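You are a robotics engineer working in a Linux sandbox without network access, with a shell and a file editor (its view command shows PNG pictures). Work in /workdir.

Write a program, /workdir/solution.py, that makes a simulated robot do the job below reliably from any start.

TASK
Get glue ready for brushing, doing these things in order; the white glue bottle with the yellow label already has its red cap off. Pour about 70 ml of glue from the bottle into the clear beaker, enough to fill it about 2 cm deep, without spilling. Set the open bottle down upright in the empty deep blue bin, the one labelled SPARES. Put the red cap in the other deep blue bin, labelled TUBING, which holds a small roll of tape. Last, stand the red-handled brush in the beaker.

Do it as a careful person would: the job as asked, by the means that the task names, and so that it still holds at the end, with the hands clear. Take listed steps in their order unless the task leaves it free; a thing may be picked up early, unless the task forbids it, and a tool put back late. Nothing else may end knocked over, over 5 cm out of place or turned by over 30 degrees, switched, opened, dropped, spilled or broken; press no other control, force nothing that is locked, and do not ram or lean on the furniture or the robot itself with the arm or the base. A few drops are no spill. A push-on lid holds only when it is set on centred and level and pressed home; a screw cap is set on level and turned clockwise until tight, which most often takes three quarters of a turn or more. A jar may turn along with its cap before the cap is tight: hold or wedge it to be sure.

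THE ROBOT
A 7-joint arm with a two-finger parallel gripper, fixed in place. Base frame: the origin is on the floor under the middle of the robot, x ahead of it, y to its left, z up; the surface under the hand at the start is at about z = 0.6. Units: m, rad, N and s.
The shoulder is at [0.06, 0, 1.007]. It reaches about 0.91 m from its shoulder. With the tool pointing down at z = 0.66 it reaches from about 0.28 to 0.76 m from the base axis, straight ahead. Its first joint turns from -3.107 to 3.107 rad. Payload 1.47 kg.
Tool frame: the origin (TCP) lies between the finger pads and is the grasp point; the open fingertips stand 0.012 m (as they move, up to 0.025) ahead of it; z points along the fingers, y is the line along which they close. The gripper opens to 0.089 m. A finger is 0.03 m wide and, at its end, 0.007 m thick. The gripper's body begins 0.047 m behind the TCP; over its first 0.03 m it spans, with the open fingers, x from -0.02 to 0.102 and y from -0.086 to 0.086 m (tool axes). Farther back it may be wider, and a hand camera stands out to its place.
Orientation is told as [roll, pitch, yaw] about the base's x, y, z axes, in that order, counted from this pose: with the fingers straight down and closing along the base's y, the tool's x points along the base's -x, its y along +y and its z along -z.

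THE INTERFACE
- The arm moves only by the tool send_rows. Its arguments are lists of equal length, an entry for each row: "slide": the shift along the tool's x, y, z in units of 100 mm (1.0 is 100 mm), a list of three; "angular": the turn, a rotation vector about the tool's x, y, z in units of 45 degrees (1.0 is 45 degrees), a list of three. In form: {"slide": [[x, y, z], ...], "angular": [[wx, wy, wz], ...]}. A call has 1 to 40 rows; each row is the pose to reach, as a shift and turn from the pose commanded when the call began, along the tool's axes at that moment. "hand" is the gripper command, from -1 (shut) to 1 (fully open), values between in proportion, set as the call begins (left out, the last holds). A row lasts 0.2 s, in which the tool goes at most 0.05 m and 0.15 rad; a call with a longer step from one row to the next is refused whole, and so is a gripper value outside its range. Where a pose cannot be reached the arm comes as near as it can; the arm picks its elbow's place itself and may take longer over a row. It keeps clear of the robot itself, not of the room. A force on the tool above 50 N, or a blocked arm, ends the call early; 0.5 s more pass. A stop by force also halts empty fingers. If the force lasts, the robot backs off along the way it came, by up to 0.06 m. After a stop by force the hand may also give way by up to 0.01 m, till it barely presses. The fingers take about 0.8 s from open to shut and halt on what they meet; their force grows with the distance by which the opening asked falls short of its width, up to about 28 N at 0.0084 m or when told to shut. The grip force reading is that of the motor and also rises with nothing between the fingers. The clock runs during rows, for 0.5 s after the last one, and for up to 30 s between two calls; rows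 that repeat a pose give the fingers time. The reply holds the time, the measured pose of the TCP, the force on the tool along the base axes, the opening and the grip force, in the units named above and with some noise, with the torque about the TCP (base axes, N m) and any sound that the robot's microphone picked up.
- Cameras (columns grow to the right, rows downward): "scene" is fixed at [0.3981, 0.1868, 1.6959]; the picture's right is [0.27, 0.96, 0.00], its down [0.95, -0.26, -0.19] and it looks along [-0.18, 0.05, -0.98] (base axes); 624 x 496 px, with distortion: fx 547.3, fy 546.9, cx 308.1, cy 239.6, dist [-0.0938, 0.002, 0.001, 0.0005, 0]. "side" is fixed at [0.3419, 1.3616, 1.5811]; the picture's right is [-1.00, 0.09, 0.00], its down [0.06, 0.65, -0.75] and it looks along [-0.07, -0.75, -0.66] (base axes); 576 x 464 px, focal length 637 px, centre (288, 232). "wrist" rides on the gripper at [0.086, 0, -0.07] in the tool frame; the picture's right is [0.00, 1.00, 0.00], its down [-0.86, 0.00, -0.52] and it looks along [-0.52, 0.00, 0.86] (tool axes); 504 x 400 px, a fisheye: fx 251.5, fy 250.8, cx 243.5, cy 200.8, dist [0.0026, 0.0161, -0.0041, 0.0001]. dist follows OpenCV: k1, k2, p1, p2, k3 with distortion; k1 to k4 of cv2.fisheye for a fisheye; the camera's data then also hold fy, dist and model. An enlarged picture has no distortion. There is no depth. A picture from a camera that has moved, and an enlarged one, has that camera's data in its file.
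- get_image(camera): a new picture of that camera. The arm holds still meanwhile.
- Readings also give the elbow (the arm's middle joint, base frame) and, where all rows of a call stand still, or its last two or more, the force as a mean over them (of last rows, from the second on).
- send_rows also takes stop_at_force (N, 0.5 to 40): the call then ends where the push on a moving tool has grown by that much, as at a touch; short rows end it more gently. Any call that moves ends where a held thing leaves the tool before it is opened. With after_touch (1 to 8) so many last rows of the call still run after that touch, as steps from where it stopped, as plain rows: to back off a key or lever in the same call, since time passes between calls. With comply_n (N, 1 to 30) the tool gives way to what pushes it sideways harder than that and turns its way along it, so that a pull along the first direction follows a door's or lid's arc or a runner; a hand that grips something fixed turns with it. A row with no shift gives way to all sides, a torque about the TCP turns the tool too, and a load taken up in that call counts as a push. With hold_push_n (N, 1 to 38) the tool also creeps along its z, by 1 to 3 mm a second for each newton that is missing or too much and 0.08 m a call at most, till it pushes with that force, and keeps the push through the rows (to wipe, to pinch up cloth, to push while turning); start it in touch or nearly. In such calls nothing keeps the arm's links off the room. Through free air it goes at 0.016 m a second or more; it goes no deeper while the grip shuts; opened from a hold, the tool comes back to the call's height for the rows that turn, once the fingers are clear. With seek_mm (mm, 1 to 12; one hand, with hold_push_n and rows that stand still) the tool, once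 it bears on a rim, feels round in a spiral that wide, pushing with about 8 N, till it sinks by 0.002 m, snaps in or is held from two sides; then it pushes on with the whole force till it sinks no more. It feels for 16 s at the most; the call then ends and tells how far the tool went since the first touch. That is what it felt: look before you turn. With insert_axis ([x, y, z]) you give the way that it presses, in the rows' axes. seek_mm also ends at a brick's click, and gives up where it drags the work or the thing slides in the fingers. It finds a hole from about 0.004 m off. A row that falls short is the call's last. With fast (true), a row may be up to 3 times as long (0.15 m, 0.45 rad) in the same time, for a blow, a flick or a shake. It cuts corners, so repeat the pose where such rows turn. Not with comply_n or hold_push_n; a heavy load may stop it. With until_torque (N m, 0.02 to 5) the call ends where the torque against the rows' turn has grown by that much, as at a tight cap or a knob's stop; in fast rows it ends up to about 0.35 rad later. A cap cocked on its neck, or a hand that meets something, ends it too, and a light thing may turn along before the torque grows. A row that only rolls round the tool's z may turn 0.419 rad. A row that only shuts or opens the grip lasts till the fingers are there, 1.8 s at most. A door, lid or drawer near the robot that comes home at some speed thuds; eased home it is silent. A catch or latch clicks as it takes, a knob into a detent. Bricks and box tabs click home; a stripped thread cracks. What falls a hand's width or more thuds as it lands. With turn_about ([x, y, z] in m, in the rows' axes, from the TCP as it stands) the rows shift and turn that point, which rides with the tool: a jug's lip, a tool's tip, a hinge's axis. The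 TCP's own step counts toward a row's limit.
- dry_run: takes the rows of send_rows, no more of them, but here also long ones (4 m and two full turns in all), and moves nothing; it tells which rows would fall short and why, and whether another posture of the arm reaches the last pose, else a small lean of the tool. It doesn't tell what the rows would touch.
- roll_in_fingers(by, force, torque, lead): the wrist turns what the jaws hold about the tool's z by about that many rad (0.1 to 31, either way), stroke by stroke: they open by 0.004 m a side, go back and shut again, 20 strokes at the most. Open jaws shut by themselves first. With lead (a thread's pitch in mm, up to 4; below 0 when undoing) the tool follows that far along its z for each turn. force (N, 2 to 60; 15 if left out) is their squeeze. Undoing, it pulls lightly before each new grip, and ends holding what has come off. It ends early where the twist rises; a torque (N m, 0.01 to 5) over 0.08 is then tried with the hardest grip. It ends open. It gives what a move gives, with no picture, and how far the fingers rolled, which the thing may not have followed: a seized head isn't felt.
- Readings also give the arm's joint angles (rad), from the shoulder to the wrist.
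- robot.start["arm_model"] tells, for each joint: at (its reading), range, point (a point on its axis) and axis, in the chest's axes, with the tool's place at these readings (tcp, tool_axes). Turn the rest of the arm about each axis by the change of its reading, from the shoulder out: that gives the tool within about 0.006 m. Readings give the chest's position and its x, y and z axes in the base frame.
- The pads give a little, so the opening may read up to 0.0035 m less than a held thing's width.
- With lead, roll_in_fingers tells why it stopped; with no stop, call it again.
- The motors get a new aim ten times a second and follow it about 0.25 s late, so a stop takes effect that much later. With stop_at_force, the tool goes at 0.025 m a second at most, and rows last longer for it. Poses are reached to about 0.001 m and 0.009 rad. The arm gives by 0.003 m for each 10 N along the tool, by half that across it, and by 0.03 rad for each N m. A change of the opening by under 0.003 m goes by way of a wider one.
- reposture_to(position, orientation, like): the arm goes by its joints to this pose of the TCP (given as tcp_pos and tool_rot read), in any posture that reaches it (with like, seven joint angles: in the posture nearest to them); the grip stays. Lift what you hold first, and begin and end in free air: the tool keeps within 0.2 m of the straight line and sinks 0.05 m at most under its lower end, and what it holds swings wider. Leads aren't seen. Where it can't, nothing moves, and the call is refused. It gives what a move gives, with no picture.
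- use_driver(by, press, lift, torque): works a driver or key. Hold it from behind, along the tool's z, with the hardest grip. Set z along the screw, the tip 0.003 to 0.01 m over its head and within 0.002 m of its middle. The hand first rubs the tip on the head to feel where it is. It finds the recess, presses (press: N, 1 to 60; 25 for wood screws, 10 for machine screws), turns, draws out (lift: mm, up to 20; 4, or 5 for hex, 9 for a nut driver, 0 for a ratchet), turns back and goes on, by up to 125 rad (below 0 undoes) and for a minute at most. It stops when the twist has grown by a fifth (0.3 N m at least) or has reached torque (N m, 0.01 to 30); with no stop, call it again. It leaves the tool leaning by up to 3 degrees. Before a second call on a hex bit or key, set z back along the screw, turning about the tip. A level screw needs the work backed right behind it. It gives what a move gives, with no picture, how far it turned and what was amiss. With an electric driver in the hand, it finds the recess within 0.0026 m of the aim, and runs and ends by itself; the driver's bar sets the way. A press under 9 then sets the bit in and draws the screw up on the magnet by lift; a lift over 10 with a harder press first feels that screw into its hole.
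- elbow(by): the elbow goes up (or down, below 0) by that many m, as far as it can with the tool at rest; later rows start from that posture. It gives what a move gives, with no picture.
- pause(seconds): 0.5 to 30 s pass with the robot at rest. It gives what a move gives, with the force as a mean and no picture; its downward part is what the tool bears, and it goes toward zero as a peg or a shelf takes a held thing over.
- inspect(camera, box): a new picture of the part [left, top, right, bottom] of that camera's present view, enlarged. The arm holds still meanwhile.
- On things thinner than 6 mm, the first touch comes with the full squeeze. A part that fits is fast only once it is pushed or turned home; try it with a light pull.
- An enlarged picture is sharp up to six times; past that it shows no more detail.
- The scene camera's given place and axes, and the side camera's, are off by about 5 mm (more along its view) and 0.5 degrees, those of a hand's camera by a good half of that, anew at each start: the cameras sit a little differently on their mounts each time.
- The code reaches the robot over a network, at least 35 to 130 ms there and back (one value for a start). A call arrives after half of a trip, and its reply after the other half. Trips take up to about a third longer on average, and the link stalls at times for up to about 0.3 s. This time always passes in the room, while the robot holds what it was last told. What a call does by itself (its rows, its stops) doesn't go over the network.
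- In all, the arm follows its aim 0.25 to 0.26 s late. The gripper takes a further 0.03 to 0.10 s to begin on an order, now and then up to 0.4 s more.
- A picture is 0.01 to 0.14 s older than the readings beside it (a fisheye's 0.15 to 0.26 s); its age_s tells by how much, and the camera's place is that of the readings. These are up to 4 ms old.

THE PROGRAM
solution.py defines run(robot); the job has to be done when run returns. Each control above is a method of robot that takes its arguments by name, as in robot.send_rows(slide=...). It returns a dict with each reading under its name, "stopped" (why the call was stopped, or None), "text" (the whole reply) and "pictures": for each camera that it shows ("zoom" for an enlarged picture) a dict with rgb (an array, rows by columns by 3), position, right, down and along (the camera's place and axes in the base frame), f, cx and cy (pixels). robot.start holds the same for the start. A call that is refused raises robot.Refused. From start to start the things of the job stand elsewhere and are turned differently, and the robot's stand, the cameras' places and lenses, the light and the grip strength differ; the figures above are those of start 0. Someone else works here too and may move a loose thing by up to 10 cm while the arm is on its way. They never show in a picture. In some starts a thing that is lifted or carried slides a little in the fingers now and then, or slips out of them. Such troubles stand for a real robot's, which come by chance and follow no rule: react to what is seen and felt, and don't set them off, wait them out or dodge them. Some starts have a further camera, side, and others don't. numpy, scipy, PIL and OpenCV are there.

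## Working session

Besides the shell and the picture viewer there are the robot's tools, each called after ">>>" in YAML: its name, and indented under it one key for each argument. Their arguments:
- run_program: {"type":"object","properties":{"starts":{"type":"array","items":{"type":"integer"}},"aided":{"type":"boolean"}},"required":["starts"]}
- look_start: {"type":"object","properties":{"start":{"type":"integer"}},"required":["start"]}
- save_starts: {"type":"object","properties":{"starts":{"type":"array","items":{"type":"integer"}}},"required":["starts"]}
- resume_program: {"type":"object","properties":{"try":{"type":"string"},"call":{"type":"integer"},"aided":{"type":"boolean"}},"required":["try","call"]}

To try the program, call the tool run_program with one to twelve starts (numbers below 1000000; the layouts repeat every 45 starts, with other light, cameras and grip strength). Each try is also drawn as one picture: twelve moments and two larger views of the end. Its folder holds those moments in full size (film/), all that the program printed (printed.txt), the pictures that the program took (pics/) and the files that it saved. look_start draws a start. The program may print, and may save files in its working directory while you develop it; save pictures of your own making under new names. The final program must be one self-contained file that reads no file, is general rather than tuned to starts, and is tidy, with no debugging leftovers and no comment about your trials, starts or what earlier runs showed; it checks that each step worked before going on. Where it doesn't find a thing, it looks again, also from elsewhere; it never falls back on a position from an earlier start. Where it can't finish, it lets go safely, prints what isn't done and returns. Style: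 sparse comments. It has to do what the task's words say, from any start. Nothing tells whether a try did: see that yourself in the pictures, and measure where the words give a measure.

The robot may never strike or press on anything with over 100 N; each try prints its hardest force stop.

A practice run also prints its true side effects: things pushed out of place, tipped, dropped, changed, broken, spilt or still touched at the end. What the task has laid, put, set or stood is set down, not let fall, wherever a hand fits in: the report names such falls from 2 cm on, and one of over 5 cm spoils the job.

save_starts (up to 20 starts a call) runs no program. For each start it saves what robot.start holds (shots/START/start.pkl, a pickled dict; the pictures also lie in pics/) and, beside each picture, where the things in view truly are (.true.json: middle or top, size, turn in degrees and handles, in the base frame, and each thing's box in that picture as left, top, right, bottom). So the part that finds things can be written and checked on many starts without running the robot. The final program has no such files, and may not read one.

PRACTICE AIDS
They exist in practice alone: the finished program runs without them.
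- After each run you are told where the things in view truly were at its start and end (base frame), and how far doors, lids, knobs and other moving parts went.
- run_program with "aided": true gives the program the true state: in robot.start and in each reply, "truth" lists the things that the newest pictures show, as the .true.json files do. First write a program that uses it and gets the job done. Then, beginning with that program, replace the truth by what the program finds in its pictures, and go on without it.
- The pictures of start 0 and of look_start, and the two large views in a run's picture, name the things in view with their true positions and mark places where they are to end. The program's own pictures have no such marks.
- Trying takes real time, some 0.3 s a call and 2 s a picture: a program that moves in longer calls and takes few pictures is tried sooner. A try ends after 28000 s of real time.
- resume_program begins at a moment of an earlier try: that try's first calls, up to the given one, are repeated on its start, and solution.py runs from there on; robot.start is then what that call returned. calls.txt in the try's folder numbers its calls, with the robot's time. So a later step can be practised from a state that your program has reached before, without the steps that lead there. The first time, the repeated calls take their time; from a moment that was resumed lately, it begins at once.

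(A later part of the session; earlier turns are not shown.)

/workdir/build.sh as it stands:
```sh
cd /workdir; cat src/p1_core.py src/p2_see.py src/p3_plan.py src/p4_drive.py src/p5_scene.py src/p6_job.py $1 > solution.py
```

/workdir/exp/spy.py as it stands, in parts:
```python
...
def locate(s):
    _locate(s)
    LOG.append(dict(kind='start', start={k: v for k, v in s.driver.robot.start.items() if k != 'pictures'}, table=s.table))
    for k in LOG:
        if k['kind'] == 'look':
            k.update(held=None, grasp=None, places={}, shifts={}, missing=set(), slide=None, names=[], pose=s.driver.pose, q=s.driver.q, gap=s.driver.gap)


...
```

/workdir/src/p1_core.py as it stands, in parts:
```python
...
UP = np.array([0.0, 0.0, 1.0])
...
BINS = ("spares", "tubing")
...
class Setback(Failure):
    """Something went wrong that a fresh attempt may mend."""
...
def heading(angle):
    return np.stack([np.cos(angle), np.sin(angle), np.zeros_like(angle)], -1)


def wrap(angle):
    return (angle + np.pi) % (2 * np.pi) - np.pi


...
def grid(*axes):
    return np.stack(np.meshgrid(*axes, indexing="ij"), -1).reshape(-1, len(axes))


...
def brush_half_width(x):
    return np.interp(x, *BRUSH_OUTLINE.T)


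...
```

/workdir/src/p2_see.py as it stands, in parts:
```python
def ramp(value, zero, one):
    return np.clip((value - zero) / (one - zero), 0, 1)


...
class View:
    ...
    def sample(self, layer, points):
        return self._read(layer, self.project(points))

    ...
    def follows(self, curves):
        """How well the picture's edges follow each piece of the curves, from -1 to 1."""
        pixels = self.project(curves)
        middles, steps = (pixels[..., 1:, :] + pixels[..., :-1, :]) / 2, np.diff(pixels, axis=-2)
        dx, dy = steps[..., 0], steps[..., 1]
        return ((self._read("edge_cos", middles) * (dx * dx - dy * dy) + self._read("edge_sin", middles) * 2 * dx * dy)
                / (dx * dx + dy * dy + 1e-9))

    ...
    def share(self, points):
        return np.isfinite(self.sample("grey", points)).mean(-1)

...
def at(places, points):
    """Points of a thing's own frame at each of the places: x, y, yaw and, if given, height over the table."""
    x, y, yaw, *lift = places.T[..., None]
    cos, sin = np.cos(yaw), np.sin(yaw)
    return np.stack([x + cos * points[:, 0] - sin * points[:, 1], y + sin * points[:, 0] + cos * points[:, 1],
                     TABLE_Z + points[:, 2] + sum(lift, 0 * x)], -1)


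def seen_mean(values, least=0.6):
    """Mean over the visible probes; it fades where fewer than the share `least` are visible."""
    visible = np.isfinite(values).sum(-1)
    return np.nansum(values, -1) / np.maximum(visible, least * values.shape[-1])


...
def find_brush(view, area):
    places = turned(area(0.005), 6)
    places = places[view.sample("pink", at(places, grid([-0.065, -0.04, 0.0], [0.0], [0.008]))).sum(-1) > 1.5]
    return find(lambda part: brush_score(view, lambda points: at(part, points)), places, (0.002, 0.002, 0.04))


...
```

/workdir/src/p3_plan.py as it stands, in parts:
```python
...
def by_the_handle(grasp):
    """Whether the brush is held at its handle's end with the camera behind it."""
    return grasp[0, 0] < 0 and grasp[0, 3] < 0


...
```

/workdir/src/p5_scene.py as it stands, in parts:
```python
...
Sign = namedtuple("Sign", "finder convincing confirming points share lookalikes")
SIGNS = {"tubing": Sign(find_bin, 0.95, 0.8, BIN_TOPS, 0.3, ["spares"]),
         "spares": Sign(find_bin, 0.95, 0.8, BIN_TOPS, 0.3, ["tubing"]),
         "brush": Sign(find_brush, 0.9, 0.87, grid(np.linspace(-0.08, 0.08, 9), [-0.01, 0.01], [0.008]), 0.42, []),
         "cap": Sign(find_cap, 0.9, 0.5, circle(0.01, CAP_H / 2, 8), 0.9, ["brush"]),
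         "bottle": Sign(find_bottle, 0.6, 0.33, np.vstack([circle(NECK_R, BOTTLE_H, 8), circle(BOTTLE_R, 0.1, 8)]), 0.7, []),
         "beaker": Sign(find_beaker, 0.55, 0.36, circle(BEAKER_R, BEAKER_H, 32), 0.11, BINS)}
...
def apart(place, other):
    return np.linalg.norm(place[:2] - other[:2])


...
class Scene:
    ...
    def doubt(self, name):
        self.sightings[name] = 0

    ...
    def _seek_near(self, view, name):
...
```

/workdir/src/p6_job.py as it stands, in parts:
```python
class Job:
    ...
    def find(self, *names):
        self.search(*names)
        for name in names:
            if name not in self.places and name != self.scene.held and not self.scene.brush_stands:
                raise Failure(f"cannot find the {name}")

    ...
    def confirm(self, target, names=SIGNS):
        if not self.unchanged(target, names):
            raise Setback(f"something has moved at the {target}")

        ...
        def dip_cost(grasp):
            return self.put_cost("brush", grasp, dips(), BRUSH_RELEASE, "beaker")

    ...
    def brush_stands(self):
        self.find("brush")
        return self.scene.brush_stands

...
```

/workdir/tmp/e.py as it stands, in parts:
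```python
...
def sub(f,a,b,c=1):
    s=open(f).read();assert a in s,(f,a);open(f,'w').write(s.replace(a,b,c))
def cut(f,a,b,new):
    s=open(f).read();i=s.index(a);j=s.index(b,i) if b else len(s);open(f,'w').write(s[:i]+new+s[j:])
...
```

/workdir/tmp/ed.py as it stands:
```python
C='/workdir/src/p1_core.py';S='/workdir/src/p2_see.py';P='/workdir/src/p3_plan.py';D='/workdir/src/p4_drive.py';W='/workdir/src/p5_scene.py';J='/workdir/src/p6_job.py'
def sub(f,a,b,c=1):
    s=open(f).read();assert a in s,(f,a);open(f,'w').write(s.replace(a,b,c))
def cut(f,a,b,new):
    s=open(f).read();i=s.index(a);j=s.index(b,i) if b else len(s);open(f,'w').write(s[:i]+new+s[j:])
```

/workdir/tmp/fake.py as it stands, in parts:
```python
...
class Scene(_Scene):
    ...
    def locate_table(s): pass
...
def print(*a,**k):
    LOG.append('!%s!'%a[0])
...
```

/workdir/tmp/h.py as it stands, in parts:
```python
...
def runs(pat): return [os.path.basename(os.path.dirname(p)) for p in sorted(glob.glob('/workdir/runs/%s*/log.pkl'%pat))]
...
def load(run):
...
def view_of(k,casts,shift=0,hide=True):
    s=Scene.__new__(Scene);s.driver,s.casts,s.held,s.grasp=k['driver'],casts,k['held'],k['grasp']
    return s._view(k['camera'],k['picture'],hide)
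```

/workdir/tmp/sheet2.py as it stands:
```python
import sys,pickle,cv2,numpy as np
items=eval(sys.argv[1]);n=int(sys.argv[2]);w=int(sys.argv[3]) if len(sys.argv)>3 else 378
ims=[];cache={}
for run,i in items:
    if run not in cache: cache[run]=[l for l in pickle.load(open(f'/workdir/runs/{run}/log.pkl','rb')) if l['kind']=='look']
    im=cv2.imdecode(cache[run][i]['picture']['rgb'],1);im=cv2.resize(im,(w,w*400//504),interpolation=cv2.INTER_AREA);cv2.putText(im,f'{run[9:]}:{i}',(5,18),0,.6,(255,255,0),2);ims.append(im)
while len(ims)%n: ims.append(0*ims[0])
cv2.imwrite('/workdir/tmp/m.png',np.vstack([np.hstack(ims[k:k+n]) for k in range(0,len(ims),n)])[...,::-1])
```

```bash
cd /workdir; cat tmp/t15.py tmp/t15r.py tmp/t7.py tmp/replay.py; ls runs; python tmp/sheet2.py "[('010_start26',i) for i in (98,116,117,120,125,136)]" 3 504
```

```text
exec(open('tmp/h.py').read())
rng=np.random.default_rng(0);out=[]
for run in eval(sys.argv[1])[int(sys.argv[2])::2]:
    S,K,casts,_=load(run);last={}
    for i,k in enumerate(K):
        last.update(k['true'])
        if k['camera']!='wrist' or i<6: continue
        t=k['pose'][:3,3];h=k['held'];v=None
        for n in SIGNS:
            if n==h or (n not in BINS and n not in last): continue
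            p=k['places'][n] if n in BINS else np.array([*last[n]['centre'][:2],np.radians(last[n]['yaw'])])
            if n not in BINS and last[n]['centre'][2]>.675: continue
            tilt=np.degrees(np.arccos(min(1,(k['pose']@np.linalg.inv(k['grasp']))[2,2]))) if h else 0
            if not {'bottle':not h and apart(t,p)<.03,'cap':not h and apart(t,p)<.03,'brush':not h and apart(t,p)<.08,'beaker':(h=='bottle' and 30<tilt<79 or h=='brush' and tilt>60) and apart(t,p)<.1,'spares':h=='bottle' and apart(t,p)<.08 and t[2]>.8,'tubing':h=='cap' and apart(t,p)<.1 and t[2]>.75}[n]: continue
            v=v or view_of(k,casts);s=Scene.__new__(Scene);s.places={b:k['places'][b] for b in BINS};s.errors={n:.006};r=[]
            for j in range(7):
                q=p+(j>0)*rng.uniform(.03,.1)*heading(rng.uniform(0,6.3));s.places[n]=q;sh=v.share(at(q[None],SIGNS[n].points))[0]
                f,sc=s._seek_near(v,n) if sh>0.02 else (None,0);r.append((sh,sc,0 if f is None else apart(f,p)))
            out.append((n+('-'+h if n=='beaker' else ''),'%s:%d'%(run[9:],i),t[2],tilt,r))
pickle.dump(out,open('tmp/near%s.pkl'%sys.argv[2],'wb'))
import pickle,numpy as np
np.set_printoptions(precision=2,suppress=True,linewidth=220)
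R=pickle.load(open('tmp/near0.pkl','rb'))+pickle.load(open('tmp/near1.pkl','rb'))
for n in sorted(set(r[0] for r in R)):
    A=[r for r in R if r[0]==n];print(n,len(A),'share',np.percentile([r[4][0][0] for r in A],[0,10,50]),'true',np.percentile([r[4][0][1] for r in A],[0,10,25,50]),'err',np.percentile([1000*r[4][0][2] for r in A],[50,90,100]))
    print('   low',*['%s z%.2f t%.0f sh%.2f %.2f|'%(r[1],r[2],r[3],*r[4][0][:2]) for r in sorted(A,key=lambda r:r[4][0][1])[:7]])
    F=[(x[1],x[0],r[1]) for r in A for x in r[4][1:] if x[0]>.1];print('   false',np.percentile([f[0] for f in F],[50,75,90,97]),*['%s sh%.2f %.2f|'%f[::-1] for f in sorted(F)[::-1][:5]])
exec(open('tmp/h.py').read())
ims=[];name=sys.argv[1];show=eval(sys.argv[2])
for run in RUNS:
    S,K,casts,_=load(run);o=[];g0=None
    for i,k in enumerate(K):
        if k['held']!=name or k['camera']!='wrist': g0=None;continue
        v=view_of(k,casts,0,False);g=k['grasp']
        pass
        if g0 is None: last=None
        prev=last;sl=find_slide(v,k['pose'],name,g,last);last=sl;q=(held_bottle_score if name=='bottle' else held_brush_score)(v,k['pose']@slid(g,sl))[0]
        if g0 is None: g0=sl
        P=(k['pose']@slid(g,sl-g0))[0];t=k['true'].get(name)
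        c=carry(P,np.array([[0,0,.066 if name=='bottle' else .006]]))[0]
        e='' if t is None else 'e%.0f/%+.0f'%(1000*np.linalg.norm(c-t['centre']),np.degrees(np.arccos(min(1,P[2,2])))-t['tilt'])
        o.append('%d:%s%.2f %s'%(i,('(%.0f,%.0f,%.0f,%.0f)'%(*(sl[:3]*1000),np.degrees(sl[3])) if not np.array_equal(sl,prev) else ''),q,e))
        if (run[9:],i) in show or (show==[] and name=='brush' and len(ims)<18):
            P=(k['pose']@slid(g,sl))[0]
            pts=np.vstack([arc(.011,.132,24),arc(.009,.132,24),arc(.026,.1,30),arc(.026,.083,8,.6),arc(.026,0,8,.6)]) if name=='bottle' else grid([-.083,.013,.04,.083],np.linspace(-.012,.012,5),[.011])
            px=v.project(carry(P,pts));M=np.array([[2,0,110-2*245],[0,2,150-2*270]],float);im=cv2.warpAffine(k['picture']['rgb'],M,(220,300),flags=cv2.INTER_CUBIC)
            for q in px: cv2.circle(im,tuple((M@[*q,1]).round().astype(int)),1,(0,255,0),-1)
            cv2.putText(im,'%s:%d'%(run[9:],i),(2,14),0,.5,(255,255,0),1);ims.append(im)
    if o: print(run[9:],' '.join([x for j,x in enumerate(o) if '(' in x or j%4==0 or name=='brush']))
while len(ims)%6: ims.append(0*ims[0])
cv2.imwrite('tmp/m.png',np.vstack([np.hstack(ims[k:k+6]) for k in range(0,len(ims),6)])[...,::-1])
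exec(open('tmp/h.py').read())
V=len(sys.argv)>3
for run in eval(sys.argv[1])[int(sys.argv[2])::2]:
    S,K,casts,_=load(run);s=Scene(K[0]['driver'],{k['camera']:k['picture'] for k in K[:2]});s.table=S['table'];o=[];T=[];last={}
    for i,k in enumerate(K):
        last.update(k['true'])
        if s.held and k['held']!=s.held:
            s.driver=K[i-1]['driver'];s.let_go(s.driver.pose[2,3]<.76 and k['gap']>.02)
        if k['held'] and not s.held:
            s.driver=K[i-1]['driver']
            if k['held'] not in s.places: o.append('UNKNOWN '+k['held']);s.places[k['held']]=K[i-1]['places'].get(k['held'],s.driver.pose[:3,3])
            s.take(k['held']);e=np.linalg.norm((s.grasp-k['grasp'])[:3,3])*1000;o.append('[%s %.0f]'%(s.held[:3],e))
        s.driver=k['driver'];t0=time.time();st=s.brush_stands;s.look(k['camera']);T.append(time.time()-t0);m=[]
        for n in SIGNS:
            tp=k['places'].get(n) if n in BINS else last[n]['centre'] if n in last else None
            e=1000*apart(s.places[n],np.array(tp)) if n in s.places and tp is not None else 0
            if n in s.missing: m.append('?'+n[:3])
            if n in s.shifts and (s.shifts[n]>.008 and np.isfinite(s.shifts[n]) or e>12): m.append('%s>%.0f/e%.0f'%(n[:3],min(999,1000*s.shifts[n]),e))
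            if n in BINS and n in s.shifts and np.cos(s.places[n][2]-tp[2])<.9: m.append('FLIP'+n[:3])
        if s.brush_stands!=st: m.append('STANDS')
        if i in(3,5): m.append('unsure:'+''.join(n[:2] for n in SIGNS if not s.is_sure(n)))
        if m: o.append('%d%s:%s'%(i,k['camera'][0],','.join(m)))
    print(run[9:],'n%d t%.1f/%.1f'%(len(K),np.mean(T),max(T)),*o,flush=True)
004_start0
005_start24
006_start3
007_start0
007_start24
008_start11
008_start13
008_start18
008_start2
008_start21
008_start26
008_start3
008_start30
008_start35
008_start42
008_start7
008_start9
009_start13
009_start21
009_start7
010_start13
010_start21
010_start26
010_start3
```

View /workdir/tmp/m.png

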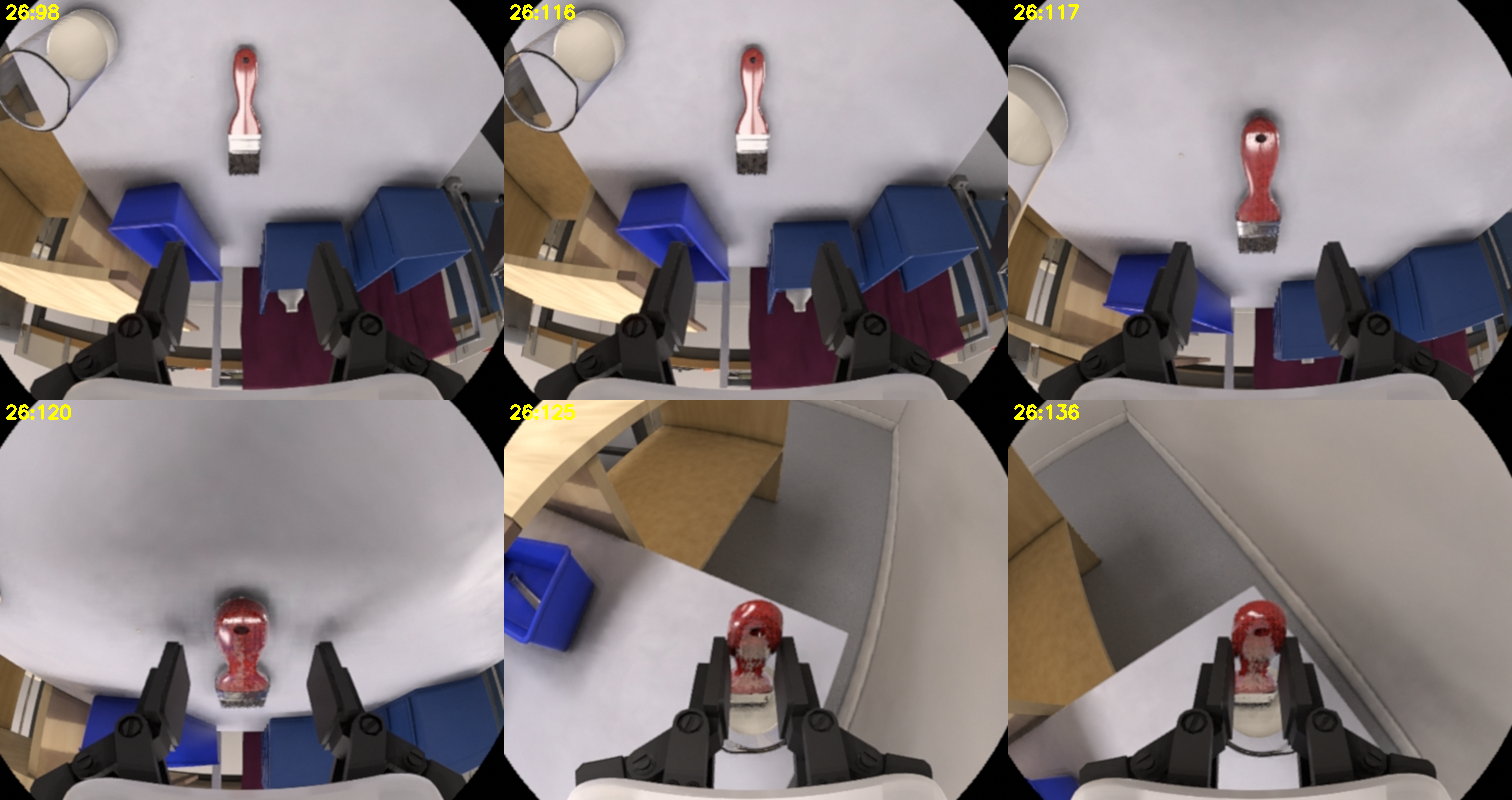

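```bash
cd /workdir; cat > tmp/t17.py <<'E'
exec(open('tmp/h.py').read())
def parts(view, locate):
    along = np.linspace(-0.076, 0.01, 16)
    def edges(margin):
        return np.vstack([np.column_stack([along, side * (brush_half_width(along) + margin), 0 * along]) for side in (-1, 1)])
    def solid(layer, points):
        return np.fmin(*(view.sample(layer, locate(points + z * UP)) for z in (0.003, 0.009)))
    def top(layer,x,ys): return view.sample(layer, locate(grid([x], ys, [0.011])))
    inside = np.hstack([solid("pink", np.vstack([edges(-0.003), grid(along, [0.0], [0.0]),grid([-0.08],[-.002,0,.002],[0.])])), top("pink",0.0105,[-0.01, -0.004, 0.004, 0.01])])
    outside = np.hstack([solid("red", np.vstack([edges(0.004), grid([-0.086], [-0.004, 0, 0.004], [0.0])])), top("red",0.0165,[-0.012, -0.004, 0.004, 0.012])])
    bristles, beside = (view.sample("grey", locate(grid([0.048, 0.062, 0.076], [-y, y], [0.008]))) for y in (0.01, 0.032))
    xs=np.linspace(-0.078,0.08,20)
    side=np.hstack([view.follows(locate(np.column_stack([xs,s*brush_half_width(xs),0.006+0*xs]))) for s in (-1,1)])
    cross=np.hstack([view.follows(locate(grid([x],np.linspace(-.012,.012,4),[.011]))) for x in (0.013,0.04)])
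    return seen_mean(inside,.7),seen_mean(outside),seen_mean(2 * ramp(beside - bristles, 0.1, 0.5) - 1),seen_mean(side),seen_mean(cross)
old=brush_score
def mk(w): return lambda v,l: np.tensordot(w,np.array(parts(v,l)),1)
V=dict(old=old,hull=mk([1,-1,.2,0,0]),e1=mk([.8,-1,.2,.2,.1]),e2=mk([.7,-.7,.2,.3,.0]))
rng=np.random.default_rng(0);out=[]
for run in (runs('00[78]')+runs('010'))[int(sys.argv[1])::2]:
    S,K,casts,_=load(run);prev=None
    for i,k in enumerate(K):
        t=k['true'].get('brush')
        if i<2 or not t or t['centre'][2]>.612 or k['held']=='brush': continue
        p=np.array([*t['centre'][:2],np.radians(t['yaw'])]);tp=k['pose'][:3,3]
        near=k['camera']=='wrist' and apart(tp,p)<.1 and not k['held']
        if not near and i%4: continue
        v=view_of(k,casts);sh=v.share(at(p[None],SIGNS['brush'].points))[0]
        if sh<.42: continue
        s=Scene.__new__(Scene);s.places={};s.errors={'brush':.006};r={}
        qs=[p+rng.uniform(.03,.1)*heading(rng.uniform(0,6.3)) for j in range(3*near)]
        for nm,f in V.items():
            brush_score=f;r[nm]=[]
            for q in [p]+qs:
                s.places['brush']=q
                if v.share(at(q[None],SIGNS['brush'].points))[0]<.42: continue
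                pl,sc=s._seek_near(v,'brush')
                d=(np.nan,)*4 if pl is None else ((pl-np.r_[p,0][:len(pl)])[:2]@heading(p[2])[:2]*1000,(pl[:2]-p[:2])@heading(p[2]+np.pi/2)[:2]*1000,np.degrees(wrap(pl[2]-p[2])),1000*apart(pl,q))
                r[nm].append((sc,*d))
        out.append(('%s:%d'%(run[9:],i),k['camera'],near,tp[2],sh,r))
pickle.dump(out,open('tmp/near%s.pkl'%sys.argv[1],'wb'))
E
cat > tmp/t17r.py <<'E'
import pickle,numpy as np
np.set_printoptions(precision=2,suppress=True,linewidth=220)
R=pickle.load(open('tmp/near0.pkl','rb'))+pickle.load(open('tmp/near1.pkl','rb'))
for g,f in dict(hover=lambda r:r[2] and r[3]>.75,mid=lambda r:r[2] and .66<r[3]<.75,low=lambda r:r[2] and r[3]<.66,far=lambda r:not r[2] and r[1]=='wrist',scene=lambda r:r[1]=='scene').items():
    A=[r for r in R if f(r)];print(g,len(A))
    for nm in A[0][5]:
        T=np.array([r[5][nm][0] for r in A]);F=np.array([x for r in A for x in r[5][nm][1:]]).reshape(-1,5);F0=F[F[:,4]<8]
        print('  %5s'%nm,'sc',np.percentile(T[:,0],[0,5,20,50]),'al',np.nanpercentile(T[:,1],[0,10,50,90,100]).round(1),'ac',np.nanpercentile(abs(T[:,2]),[50,100]).round(1),'yaw',np.nanpercentile(abs(T[:,3]),[50,100]).round(1),'false',np.percentile(F[:,0],[75,90,97]) if len(F) else '','still',np.sort(F0[:,0])[-2:])
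E
export OMP_NUM_THREADS=1; time (python tmp/t17.py 0 & python tmp/t17.py 1; wait); python tmp/t17r.py
```

```text
hover 58
    old sc [0.75 0.77 1.17 1.19] al [-8.4 -6.3 -0.9  1.8  2.6] ac [2.3 6. ] yaw [1.  4.4] false [0.31 0.61 0.72] still [0.38 0.61]
   hull sc [0.74 0.75 1.15 1.18] al [-8.  -5.2 -1.   2.2  2.8] ac [1.8 5.8] yaw [1.  4.2] false [0.29 0.57 0.68] still [0.36 0.58]
     e1 sc [0.84 0.84 1.19 1.23] al [-7.8 -4.  -0.3  2.5  3.7] ac [2.5 4.2] yaw [0.7 2.1] false [0.22 0.48 0.61] still [0.48 0.52]
     e2 sc [0.78 0.79 1.1  1.13] al [-7.6 -5.2 -0.6  2.2  2.8] ac [2.4 4.2] yaw [0.6 2.1] false [0.23 0.5  0.58] still [0.28 0.54]
mid 40
    old sc [1.   1.   1.16 1.19] al [-8.4 -5.  -0.8  2.6 14.5] ac [2.5 5.5] yaw [1.  3.4] false [0.32 0.56 0.65] still [0.26 0.38]
   hull sc [1.   1.   1.14 1.18] al [-5.9 -4.2 -0.9  2.6 12. ] ac [2.4 4.8] yaw [1.  5.9] false [0.29 0.49 0.64] still [0.36 0.4 ]
     e1 sc [0.97 0.97 1.18 1.21] al [-7.  -4.  -0.5  2.5 11.9] ac [2.3 5.8] yaw [0.7 3.9] false [0.28 0.45 0.59] still [0.24 0.38]
     e2 sc [0.94 0.95 1.08 1.1 ] al [-7.2 -5.2 -0.8  2.7 11.7] ac [2.  4.6] yaw [0.6 2.7] false [0.25 0.39 0.53] still [0.27 0.28]
low 32
    old sc [0.91 0.94 1.01 1.11] al [-10.5  -6.4  -2.1   2.2  11. ] ac [2.3 7.1] yaw [1.  3.3] false [0.4  0.63 0.74] still [0.42 0.42]
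   hull sc [0.77 0.87 0.94 1.1 ] al [-9.2 -5.5 -1.6  2.4 13.2] ac [2.6 6.7] yaw [1.  3.3] false [0.4  0.61 0.69] still [0.46 0.47]
     e1 sc [0.84 0.85 0.96 1.1 ] al [-9.2 -5.7 -1.2  2.1 21.2] ac [2.  4.7] yaw [0.6 2.7] false [0.32 0.59 0.69] still [0.07 0.11]
     e2 sc [0.74 0.82 0.88 1.01] al [-9.2 -5.6 -1.4  3.  21.2] ac [1.7 4.7] yaw [0.4 2.7] false [0.26 0.55 0.64] still [0.11 0.41]
far 58
    old sc [0.   0.   1.07 1.19] al [-9.4 -7.1 -1.9  3.8  7.4] ac [ 2.6 11.4] yaw [ 0.7 18.6] false  still []
   hull sc [0.   0.   0.98 1.15] al [-9.4 -6.  -0.4  4.9 15.8] ac [2.7 9.9] yaw [ 0.7 24. ] false  still []
     e1 sc [0.   0.   0.97 1.19] al [-8.6 -6.2 -0.2  4.8 15.1] ac [2.6 9.6] yaw [ 0.5 21.5] false  still []
     e2 sc [0.   0.   0.92 1.09] al [-8.9 -6.3 -0.2  4.6 10.2] ac [2.7 9.6] yaw [ 0.5 21.8] false  still []
scene 4
    old sc [0.   0.16 0.66 1.1 ] al [-0.3  0.2  2.   2.6  2.8] ac [4.9 5.6] yaw [0.3 4.6] false  still []
   hull sc [0.   0.16 0.64 1.08] al [1.1 1.1 1.3 2.6 2.9] ac [5.7 6. ] yaw [2.8 3. ] false  still []
     e1 sc [0.   0.17 0.69 1.15] al [2.  2.  2.2 3.1 3.3] ac [7.3 7.3] yaw [1.5 1.6] false  still []
     e2 sc [0.   0.16 0.64 1.07] al [0.4 0.7 1.8 3.6 4. ] ac [6. 7.] yaw [0.3 1.6] false  still []
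real	0m58.202s
user	1m44.352s
sys	0m2.313s
```

```bash
cd /workdir; cat tmp/ed.py > tmp/e.py; cat >> tmp/e.py <<'E'
cut(S,'def brush_score(','def find_brush(','''def brush_score(view, places):
    def sides(xs, margin=0.0, z=0.0):
        return [np.column_stack([xs, side * (brush_half_width(xs) + margin), z + 0 * xs]) for side in (-1, 1)]

    def solid(layer, *probes):
        return np.fmin(*(view.sample(layer, at(places, np.vstack(probes) + z * UP)) for z in (0.003, 0.009)))

    def across(x, half_width=0.012):
        return grid([x], np.linspace(-half_width, half_width, 4), [0.011])

    handle = np.linspace(-0.076, 0.01, 16)
    inside = np.hstack([solid("pink", *sides(handle, -0.003), grid([-0.08, *handle], [0.0], [0.0])),
                        view.sample("pink", at(places, across(0.0105, 0.01)))])
    outside = np.hstack([solid("red", *sides(handle, 0.004), grid([-0.086], [-0.004, 0, 0.004], [0.0])),
                         view.sample("red", at(places, across(0.0165)))])
    bristles, beside = (view.sample("grey", at(places, grid([0.048, 0.062, 0.076], [-y, y], [0.008])))
                        for y in (0.01, 0.032))
    outline, ferrule = (np.hstack([view.follows(at(places, line)) for line in lines])
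                        for lines in (sides(np.linspace(-0.078, 0.08, 20), z=0.006), map(across, (0.013, 0.04))))
    return (0.8 * seen_mean(inside, 0.7) - seen_mean(outside) + 0.2 * seen_mean(outline) + 0.1 * seen_mean(ferrule)
            + 0.2 * seen_mean(2 * ramp(beside - bristles, 0.1, 0.5) - 1))


''')
sub(S,"return find(lambda part: brush_score(view, lambda points: at(part, points)), places, (0.002, 0.002, 0.04))","return find(partial(brush_score, view), places, (0.002, 0.002, 0.04))")
sub(W,"Sign(find_brush, 0.9, 0.87, grid(np.linspace(-0.08, 0.08, 9), [-0.01, 0.01], [0.008]), 0.42, [])","Sign(find_brush, 0.9, 0.7, grid(np.linspace(-0.08, 0.03, 9), [-0.01, 0.01], [0.008]), 0.7, [])")
sub(P,'''    """Whether the brush is held at its handle's end with the camera behind it."""
    return grasp[0, 0] < 0 and grasp[0, 3] < 0''','''    """Whether the brush is held at its handle's end, with the camera behind it and the bristles in its view."""
    return grasp[0, 0] < 0 and grasp[0, 3] < 0 and grasp[0, 2] > 0.1''')
E
python tmp/e.py; cat tmp/t11.py; sed -i 's/^for run in RUNS:/for run in RUNS+runs("010"):/' tmp/t7.py; export OMP_NUM_THREADS=1; python tmp/t7.py brush '[(0,0)]' 2>&1 | cut -c1-900
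```

```text
exec(open('tmp/h.py').read())
sys.path.insert(0,'tmp')
from lay import truth
TABLES={**pickle.load(open('tmp/tables0.pkl','rb')),**pickle.load(open('tmp/tables30.pkl','rb'))}
_ft=find_table;SC=[]
def find_table(*a):
    r=_ft(*a);SC.append((len(a[2]),round(r[1],2)));return r
def true_places(T):
    P={n:np.array([*T[k]['centre'][:2],np.radians(T[k]['yaw'])]) for n,k in NAMES.items()}
    a=np.radians(T['glue bottle cap']['yaw']+180)
    for n,t in zip(('tubing','spares'),sorted(T['tops'].values(),key=lambda t:np.dot(t['top'][:2],[np.cos(a),np.sin(a)]))): P[n]=np.array([*t['top'][:2],np.radians(t['yaw']-90)])
    return P
for i in eval(sys.argv[1]):
    st,T=truth(i);P=true_places(T);d=Driver(types.SimpleNamespace(start=st));d.picture=lambda c:st['pictures'][c];SC.clear();t0=time.time()
    s=Scene(d,st['pictures']);ok=s.locate_table(st['pictures']);e=s.table-TABLES[i] if ok else np.zeros(3);t1=time.time()
    for c in CAMERAS: s.look(c)
    o=[]
    for n in SIGNS:
        if n not in s.places: o.append(n[:3]+'-');continue
        dd=1000*apart(s.places[n],P[n]);y=np.degrees(wrap(s.places[n][2]-P[n][2])) if n in('brush',*BINS) else 0
        o.append('%s%d:%d%s'%(n[:3],s.sightings[n],dd,' !!!%d'%y if dd>25 or abs(y)>5 else ''))
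    print(i,SC,'T%d,%.0f'%(1000*np.hypot(*e[:2]),np.degrees(e[2])),*o,'tray%.1f'%s.tray_score,'H' if s.brush_stands() else '','t%.0f+%.0f'%(t1-t0,time.time()-t1),flush=True)
0 25:(-2,2,0,0)1.16 e1/-1 26:1.12 e1/-1 29:(-2,2,0,0)0.83 e1/-1 30:(-0,2,0,-0)0.91 e2/-0 31:0.93 e1/-0
24 28:(0,-1,0,0)0.88 e0/+0 29:0.92 e0/+0 30:0.95 e0/+0
11 33:(3,1,0,0)1.01 e1/+0 34:(3,1,0,7)0.88 e4/-0 35:0.82 e4/-0 36:0.84 e4/-0
21 33:(-2,-1,0,0)1.06 e1/-2 34:1.02 e1/-2 35:(1,-1,0,-5)1.09 e6/+3
7 33:(4,-4,0,0)1.01 e1/-1 34:(2,-4,0,1)1.02 e3/+1 35:1.02 e2/+1 36:0.96 e3/+1
9 33:(2,-3,0,0)0.61 e8/-3 34:(0,-3,0,9)0.95 e12/+5 35:(-9,-3,0,19)0.70 e22/+16 39:(-2,-5,0,0)0.37 e1/-1 40:(2,-5,0,-2)0.93 e5/-2 41:0.91 e4/-2 42:(3,-5,0,-2)0.92 e5/-2
13 36:(1,3,0,0)0.75 e7/-2 37:0.75 e5/-3 38:1.02 e3/-3 39:(2,3,0,0)1.07 e3/-3 44:(-0,-1,0,0)1.06 e4/+0 45:1.08 e4/+0 46:1.09 e5/-0 47:1.07 e5/-1 48:1.04 e4/+0
21 44:(-2,-1,0,0)1.04 e3/+0 45:1.03 e3/+0 46:1.04 e3/+0 47:1.04 e2/-1 53:(-1,-3,0,0)0.77 e9/+0 61:(-2,-1,0,0)0.78 e8/+0 62:0.93 e8/+0 63:1.07 e8/+1 64:1.04 e8/+1 65:0.96 e8/+1
26 35:(-1,1,0,0)0.30 e2/+0 36:0.70 e5/+4 37:0.60 e19/+9 38:0.69 e19/-17 39:0.67 e12/-3 40:0.80 e12/+9 41:0.80 e12/+8 42:0.73 e19/+16 44:(-1,0,0,0)0.78 e19/-16 46:(-2,2,0,0)0.80 e19/-16 48:(-1,1,0,0)0.80 e20/-17 50:(-1,2,0,0)0.80 e19/+16 51:(-2,2,0,4)0.80 e17/+14 52:(-2,2,0,4)0.73 e18/+14 53:(-2,2,0,4)0.73 e18/+14 54:(-2,2,0,1)0.70 e38/+34 56:(-1,2,0,0)0.66 e37/-33 58:(-1,1,0,0)0.70 e36/-31 60:(-1,0,0,0)0.70 e37/+31 61:0.70 e36/+31 62:0.70 e36/+31 64:(-2,2,0,0)0.70 e36/-31 66:(-1,1,0,0)0.70 e36/-31 68:(-1,2,0,0)0.70 e36/+31 69:0.70 e36/+31 70:0.69 e36/+31 72:(-2,1,0,0)0.70 e35/-30 74:(-4,5,0,0)0.78 e46/-44 76:(-2,1,0,0)0.73 e45/-43 78:(-2,1,0,0)0.73 e47/+45 79:0.73 e46/+44 80:0.72 e48/+45 93:(-1,-0,0,0)1.04 e5/-1 94:1.00 e6/-1 95:1.02 e5/-1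 96:(-1,-0,0,0)1.01 e6/-1 121:(-6,-6,0,0)0.59 e10/+0 122:0.47 e9/+0 123:0.90 e5/-2 124:0.88 e5/-2 125:0.86 e5/-3 126:0.93 e5/-3 128:(-5,1,0,0)0.89 e5/-
3 51:(-5,-6,0,0)0.70 e2/-1 52:0.88 e1/+0 53:0.85 e1/-2 54:0.83 e1/-1 55:0.75 e3/-2 56:0.93 e2/-1 57:0.93 e2/-1 58:0.93 e2/-1 59:0.81 e2/-2
Traceback (most recent call last):
  File "/workdir/tmp/t7.py", line 24, in <module>
    cv2.imwrite('tmp/m.png',np.vstack([np.hstack(ims[k:k+6]) for k in range(0,len(ims),6)])[...,::-1])
                            ~~~~~~~~~^^^^^^^^^^^^^^^^^^^^^^^^^^^^^^^^^^^^^^^^^^^^^^^^^^^^^^
ValueError: need at least one array to concatenate
```

```bash
cd /workdir; cat > tmp/t18.py <<'E'
exec(open('tmp/h.py').read())
rng=np.random.default_rng(0)
for run in (runs('00[78]')+runs('010'))[int(sys.argv[1])::2]:
    S,K,casts,_=load(run);last={}
    for i,k in enumerate(K):
        last.update(k['true'])
        if k['camera']!='wrist' or k['held']!='brush' or 'beaker' not in last: continue
        t=k['pose'][:3,3];p=np.array([*last['beaker']['centre'][:2],0]);tilt=np.degrees(np.arccos(min(1,(k['pose']@np.linalg.inv(k['grasp']))[2,2])))
        if tilt<60 or apart(t,p)>.1 or (run=='010_start26' and i<100): continue
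        v=view_of(k,casts);s=Scene.__new__(Scene);s.places={b:k['places'][b] for b in BINS};s.errors={'beaker':.006};r=[]
        for j in range(5):
            q=p+(j>0)*rng.uniform(.03,.1)*heading(rng.uniform(0,6.3));s.places['beaker']=q;sh=v.share(at(q[None],SIGNS['beaker'].points))[0]
            f,sc=s._seek_near(v,'beaker') if sh>0.02 else (None,0);r.append((sh,sc,0 if f is None else 1000*apart(f,p)))
        print('z%.0f'%(1000*t[2]),run[4:],i,'tilt%.0f'%tilt,'sh%.2f sc%.2f e%.0f'%r[0],'| false',*['%.2f'%x[1] for x in r[1:] if x[0]>.11])
E
export OMP_NUM_THREADS=1; (python tmp/t18.py 0 > tmp/o1.txt & python tmp/t18.py 1 > tmp/o2.txt; wait); sort tmp/o1.txt tmp/o2.txt
```

```text
z739 start3 59 tilt104 sh0.00 sc0.00 e0 | false 0.09 0.13
z740 start3 55 tilt100 sh0.00 sc0.00 e0 | false 0.13 0.27 0.08
z742 start26 125 tilt75 sh0.12 sc0.24 e5 | false 0.03 0.07
z742 start26 136 tilt76 sh0.09 sc0.34 e17 | false 0.21 0.15 0.05 0.07
z749 start9 42 tilt76 sh0.12 sc0.44 e3 | false 0.14 0.34 0.04
z750 start7 36 tilt76 sh0.16 sc0.40 e8 | false 0.01 0.09 0.01 0.09
z756 start11 36 tilt76 sh0.12 sc0.53 e2 | false 0.06 0.44 0.25
z756 start13 48 tilt76 sh0.06 sc0.23 e2 | false 0.14 0.15
z758 start21 65 tilt76 sh0.09 sc0.39 e15 | false 0.25 0.23 0.23 0.28
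z845 start3 54 tilt104 sh0.19 sc0.59 e4 | false 0.36 0.10 0.13
z846 start3 58 tilt104 sh0.06 sc0.35 e17 | false 0.17 0.17
z856 start26 124 tilt76 sh0.22 sc0.76 e4 | false 0.11
z858 start26 135 tilt76 sh0.19 sc0.80 e5 | false 0.39
z859 start9 41 tilt76 sh0.19 sc0.99 e3 | false 0.18 0.24 0.38 0.09
z861 start0 31 tilt76 sh0.19 sc0.97 e6 | false 0.12 0.13
z861 start24 30 tilt76 sh0.19 sc0.99 e6 | false 0.01 0.13
z863 start11 35 tilt76 sh0.19 sc0.96 e3 | false 0.14 0.15 0.39 0.25
z863 start13 47 tilt76 sh0.09 sc0.58 e4 | false 0.19
z863 start7 35 tilt76 sh0.22 sc0.84 e5 | false 0.13 0.42
z864 start21 64 tilt76 sh0.25 sc0.87 e4 | false 0.31
z907 start3 53 tilt106 sh0.31 sc0.76 e6 | false 0.30
z907 start3 56 tilt101 sh0.06 sc0.54 e10 | false
z909 start3 57 tilt104 sh0.41 sc0.93 e5 | false 0.29 0.22
z917 start26 126 tilt75 sh0.22 sc0.85 e4 | false 0.33 0.20
z919 start26 134 tilt76 sh0.28 sc0.90 e5 | false 0.38 0.08 0.03
z922 start26 123 tilt74 sh0.25 sc0.87 e4 | false 0.22 0.23 0.01 0.01
z922 start9 40 tilt76 sh0.25 sc0.97 e2 | false 0.02 0.22 0.02
z923 start0 30 tilt76 sh0.25 sc0.86 e5 | false 0.10 0.25 0.26
z923 start13 46 tilt79 sh0.09 sc0.52 e3 | false
z923 start24 29 tilt76 sh0.25 sc0.86 e5 | false 0.01 0.33
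z923 start7 34 tilt76 sh0.25 sc0.53 e5 | false 0.05 0.23
z924 start11 34 tilt76 sh0.25 sc0.67 e3 | false
z924 start21 63 tilt77 sh0.25 sc0.98 e4 | false 0.06 0.39
```

```bash
cd /workdir; cat > tmp/t19.py <<'E'
import pickle,glob,os,numpy as np,sys
NAMES=dict(bottle='glue bottle',beaker='lab beaker',cap='glue bottle cap',brush='glue brush')
for p in sorted(glob.glob('runs/%s*/log.pkl'%sys.argv[1])):
    L=pickle.load(open(p,'rb'));last={};t=0;o=[];touched=set()
    for l in L:
        if l['kind']=='call': t=l['reply'].get('time',t)
        if l['kind']!='look' or 'pose' not in l: continue
        if l['held']: last.pop(l['held'],None)
        for x in l.get('truth') or []:
            n=x['name']
            k=next((k for k,m in NAMES.items() if m==n),n)
            if k==l['held'] or 'centre' not in x: continue
            c=np.array(x['centre'])
            if k in last and np.linalg.norm(c-last[k][0])>.012: o.append('%s t%.0f-%.0f d%.0f hand %.0f->%.0f'%(k,last[k][1],t,1000*np.linalg.norm(c-last[k][0]),1000*last[k][2],1000*np.linalg.norm(l['pose'][:3,3]-last[k][0])))
            last[k]=(c,t,np.linalg.norm(l['pose'][:3,3]-c))
    print(p[5:-8],*o,sep=' | ')
E
python tmp/t19.py 0
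```

```text
Traceback (most recent call last):
  File "/workdir/tmp/t19.py", line 6, in <module>
    if l['kind']=='call': t=l['reply'].get('time',t)
       ~^^^^^^^^
TypeError: tuple indices must be integers or slices, not str
```

```bash
cd /workdir; sed -i "s/^    for l in L:/    if not isinstance(L[0],dict): continue\n    for l in L:/" tmp/t19.py; python tmp/t19.py 0
```

```text
007_start0
007_start24 | brush t373-387 d87 hand 105->204
008_start11
008_start13
008_start18
008_start2
008_start21 | brush t338-346 d38 hand 69->204 | brush t379-384 d97 hand 105->69 | brush t418-426 d17 hand 58->201
008_start26 | brush t270-275 d68 hand 95->50
008_start3
008_start30
008_start35
008_start42
008_start7
008_start9
009_start13
009_start21
009_start7
010_start13
010_start21
010_start26 | beaker t475-490 d35 hand 211->271 | beaker t538-546 d14 hand 208->269 | beaker t569-584 d19 hand 209->271 | beaker t613-628 d16 hand 212->273
010_start3 | brush t556-562 d59 hand 104->65
```

```bash
cd /workdir; cat > tmp/t20.py <<'E'
import pickle,glob,os,numpy as np,sys
NAMES=dict(bottle='glue bottle',beaker='lab beaker',cap='glue bottle cap',brush='glue brush')
for p in sorted(glob.glob('runs/%s*/log.pkl'%sys.argv[1])):
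    L=pickle.load(open(p,'rb'));last=None;t=0;o=[];h0=None
    if not isinstance(L[0],dict): continue
    for l in L:
        if l['kind']=='call':
            t=l['reply'].get('time',t)
            if h0 and l['reply'].get('finger_gap',1)<.007: o.append('LOST %s t%.0f'%(h0,t));h0=None
        if l['kind']!='look' or 'pose' not in l: continue
        h=h0=l['held']
        if not h: last=None;continue
        x=[x for x in l.get('truth') or [] if x['name']==NAMES[h]]
        if not x: continue
        c=(np.linalg.inv(l['pose'])@[*x[0]['centre'],1])[:3]
        if last is not None and np.linalg.norm(c-last)>.003: o.append('%s t%.0f %s'%(h,t,((c-last)*1000).round().astype(int)))
        last=c
    print(p[5:-8],*o[:9],sep=' | ')
E
python tmp/t20.py 0
```

```text
007_start0
007_start24
008_start11 | brush t295 [ 3 -1  8]
008_start13 | cap t281 [ 0 -1 20] | LOST cap t282
008_start18
008_start2
008_start21
008_start26
008_start3 | bottle t67 [ 3 -1  8]
008_start30
008_start35
008_start42
008_start7
008_start9
009_start13
009_start21 | brush t51 [ 0  0 -7] | LOST brush t122
009_start7
010_start13 | brush t528 [ 0 -2  3]
010_start21 | LOST bottle t54 | LOST brush t536
010_start26 | brush t460 [-8  1  8] | brush t490 [ 5 -1 -6] | brush t546 [ 17   0 -13]
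010_start3 | bottle t164 [-2  1  5] | brush t618 [-5  0 -3] | brush t623 [-5 -1 -3]
```

```bash
cd /workdir; cat tmp/ed.py > tmp/e.py; cat >> tmp/e.py <<'E'
sub(S,'(9, 7, 4, 0) if name == "bottle" else (4, 4, 0, 0), 0.0','(9, 7, 4, 0) if name == "bottle" else (8, 7, 0, 0), 0.0')
sub(W,'''        self.held = self.grasp = self.first_grasp = self.first_slide = self.slide = None
''','''        self.held = self.grasp = self.first_grasp = self.first_slide = self.slide = None
        self.grasp_known = False
''')
sub(W,'''        self.sightings[name] = 0

    def forget''','''        self.sightings[name], self.errors[name] = 0, 0.02

    def forget''')
sub(W,"self.held, self.first_slide, self.slide = name, None, None","self.held, self.grasp_known, self.first_slide, self.slide = name, True, None, None")
sub(W,'''        self.grasp = np.linalg.inv(pose)
''','''        self.grasp = np.linalg.inv(pose)
        self.grasp_known &= (np.abs(self.slide - self.first_slide) < [0.012, 0.012, 0.012, 0.22]).all()
''')
sub(J,"if (np.abs(scene.slide - scene.first_slide) < [0.012, 0.012, 0.012, 0.26]).all():","if scene.grasp_known:")
sub(J,'''            self.scene.doubt(target)
            raise Setback(f"the {name} did not come down where it should")
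        self.confirm(target, {target} & {"beaker"})
''','''            self.scene.doubt(target)
            self.scene.grasp_known = False
            raise Setback(f"the {name} did not come down where it should")
        if name == "bottle":
            self.confirm(name, [])
''')
sub(J,"if by_the_handle(scene.grasp) and np.isfinite(dip_cost(scene.grasp)):","if by_the_handle(scene.first_grasp) and scene.grasp_known and np.isfinite(dip_cost(scene.grasp)):")
E
python tmp/e.py
cat > tmp/e.py <<'E'
s=open('/workdir/tmp/t11.py').read()
s=s.replace("ok=s.locate_table(st['pictures']);","s.locate_table();ok=s.table is not None;").replace("s.brush_stands()","s.brush_stands")
open('/workdir/tmp/t11.py','w').write(s)
E
python tmp/e.py; export OMP_NUM_THREADS=1; time (python tmp/t11.py 'range(0,30)' > tmp/o1.txt & python tmp/t11.py 'range(30,60)' > tmp/o2.txt; wait); cat tmp/o1.txt tmp/o2.txt | grep -o '^[0-9]* \|bru[-0-9:]*\|!!![-0-9]*' | tr '\n' ' '
```

```text
0  bru1:4 1  bru2:6 2  bru2:2 3  bru2:5 4  bru2:2 5  bru1:4 6  bru2:3 7  bru2:6 8  bru2:5 9  bru1:4 10  bru1:9 11  bru1:5 12  bru1:9 13  bru1:5 14  bru2:2 15  bru2:7 16  bru2:1 17  bru- 18  bru2:5 19  bru2:2 20  bru2:3 21  bru2:6 22  bru2:4 23  bru1:8 24  bru1:6 25  bru1:10 26  bru1:10 27  bru1:3 28  bru1:12 29  bru2:6 30  bru2:2 31  bru1:3 32  bru2:3 33  bru1:5 34  bru2:2 35  bru1:3 36  bru2:2 37  bru2:4 38  bru2:9 39  bru1:1 40  bru2:8 41  bru2:11 42  bru2:4 43  bru2:8 44  bru2:2 45  bru2:3 46  bru1:2 47  bru2:3 48  bru1:3 49  bru2:6 50  bru2:1 51  bru2:4 52  bru2:4 53  bru2:1 54  bru1:11 55  bru2:5 56  bru2:3 57  bru2:7 58  bru2:6 59  bru2:5 
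real	3m47.593s
user	6m36.969s
sys	0m34.982s
```

```bash
cd /workdir; bash build.sh exp/spy.py; OMP_NUM_THREADS=1 timeout 500 python tmp/fake.py 'range(1,3)' 2>&1 | tail -5
```

```text
1 None(127,95,0.81) bott(52,138,0.54) bottle L25 beak(22,94,0.69) !Poured 68 ml by weight.! spar(21,69,0.98) cap(71,94,0.29) cap L0 tubi(8,101,0.28) brus(8,92,0.29) brush L-15 tabl(69,109,0.36) brus(25,111,0.90) brush L24 [2] beak(81,127,0.65) !All four steps are done.! n101 t23
2 None(141,110,0.62) bott(112,117,0.38) bottle L25 beak(22,66,0.41) !Poured 68 ml by weight.! [2] spar(21,115,0.29) cap(71,122,0.15) cap L-0 tubi(8,67,0.40) brus(69,167,0.48) brush L-15 tabl(69,141,0.63) brus(49,145,0.50) brush L24 [2] beak(46,164,0.50) !All four steps are done.! n99 t25
```

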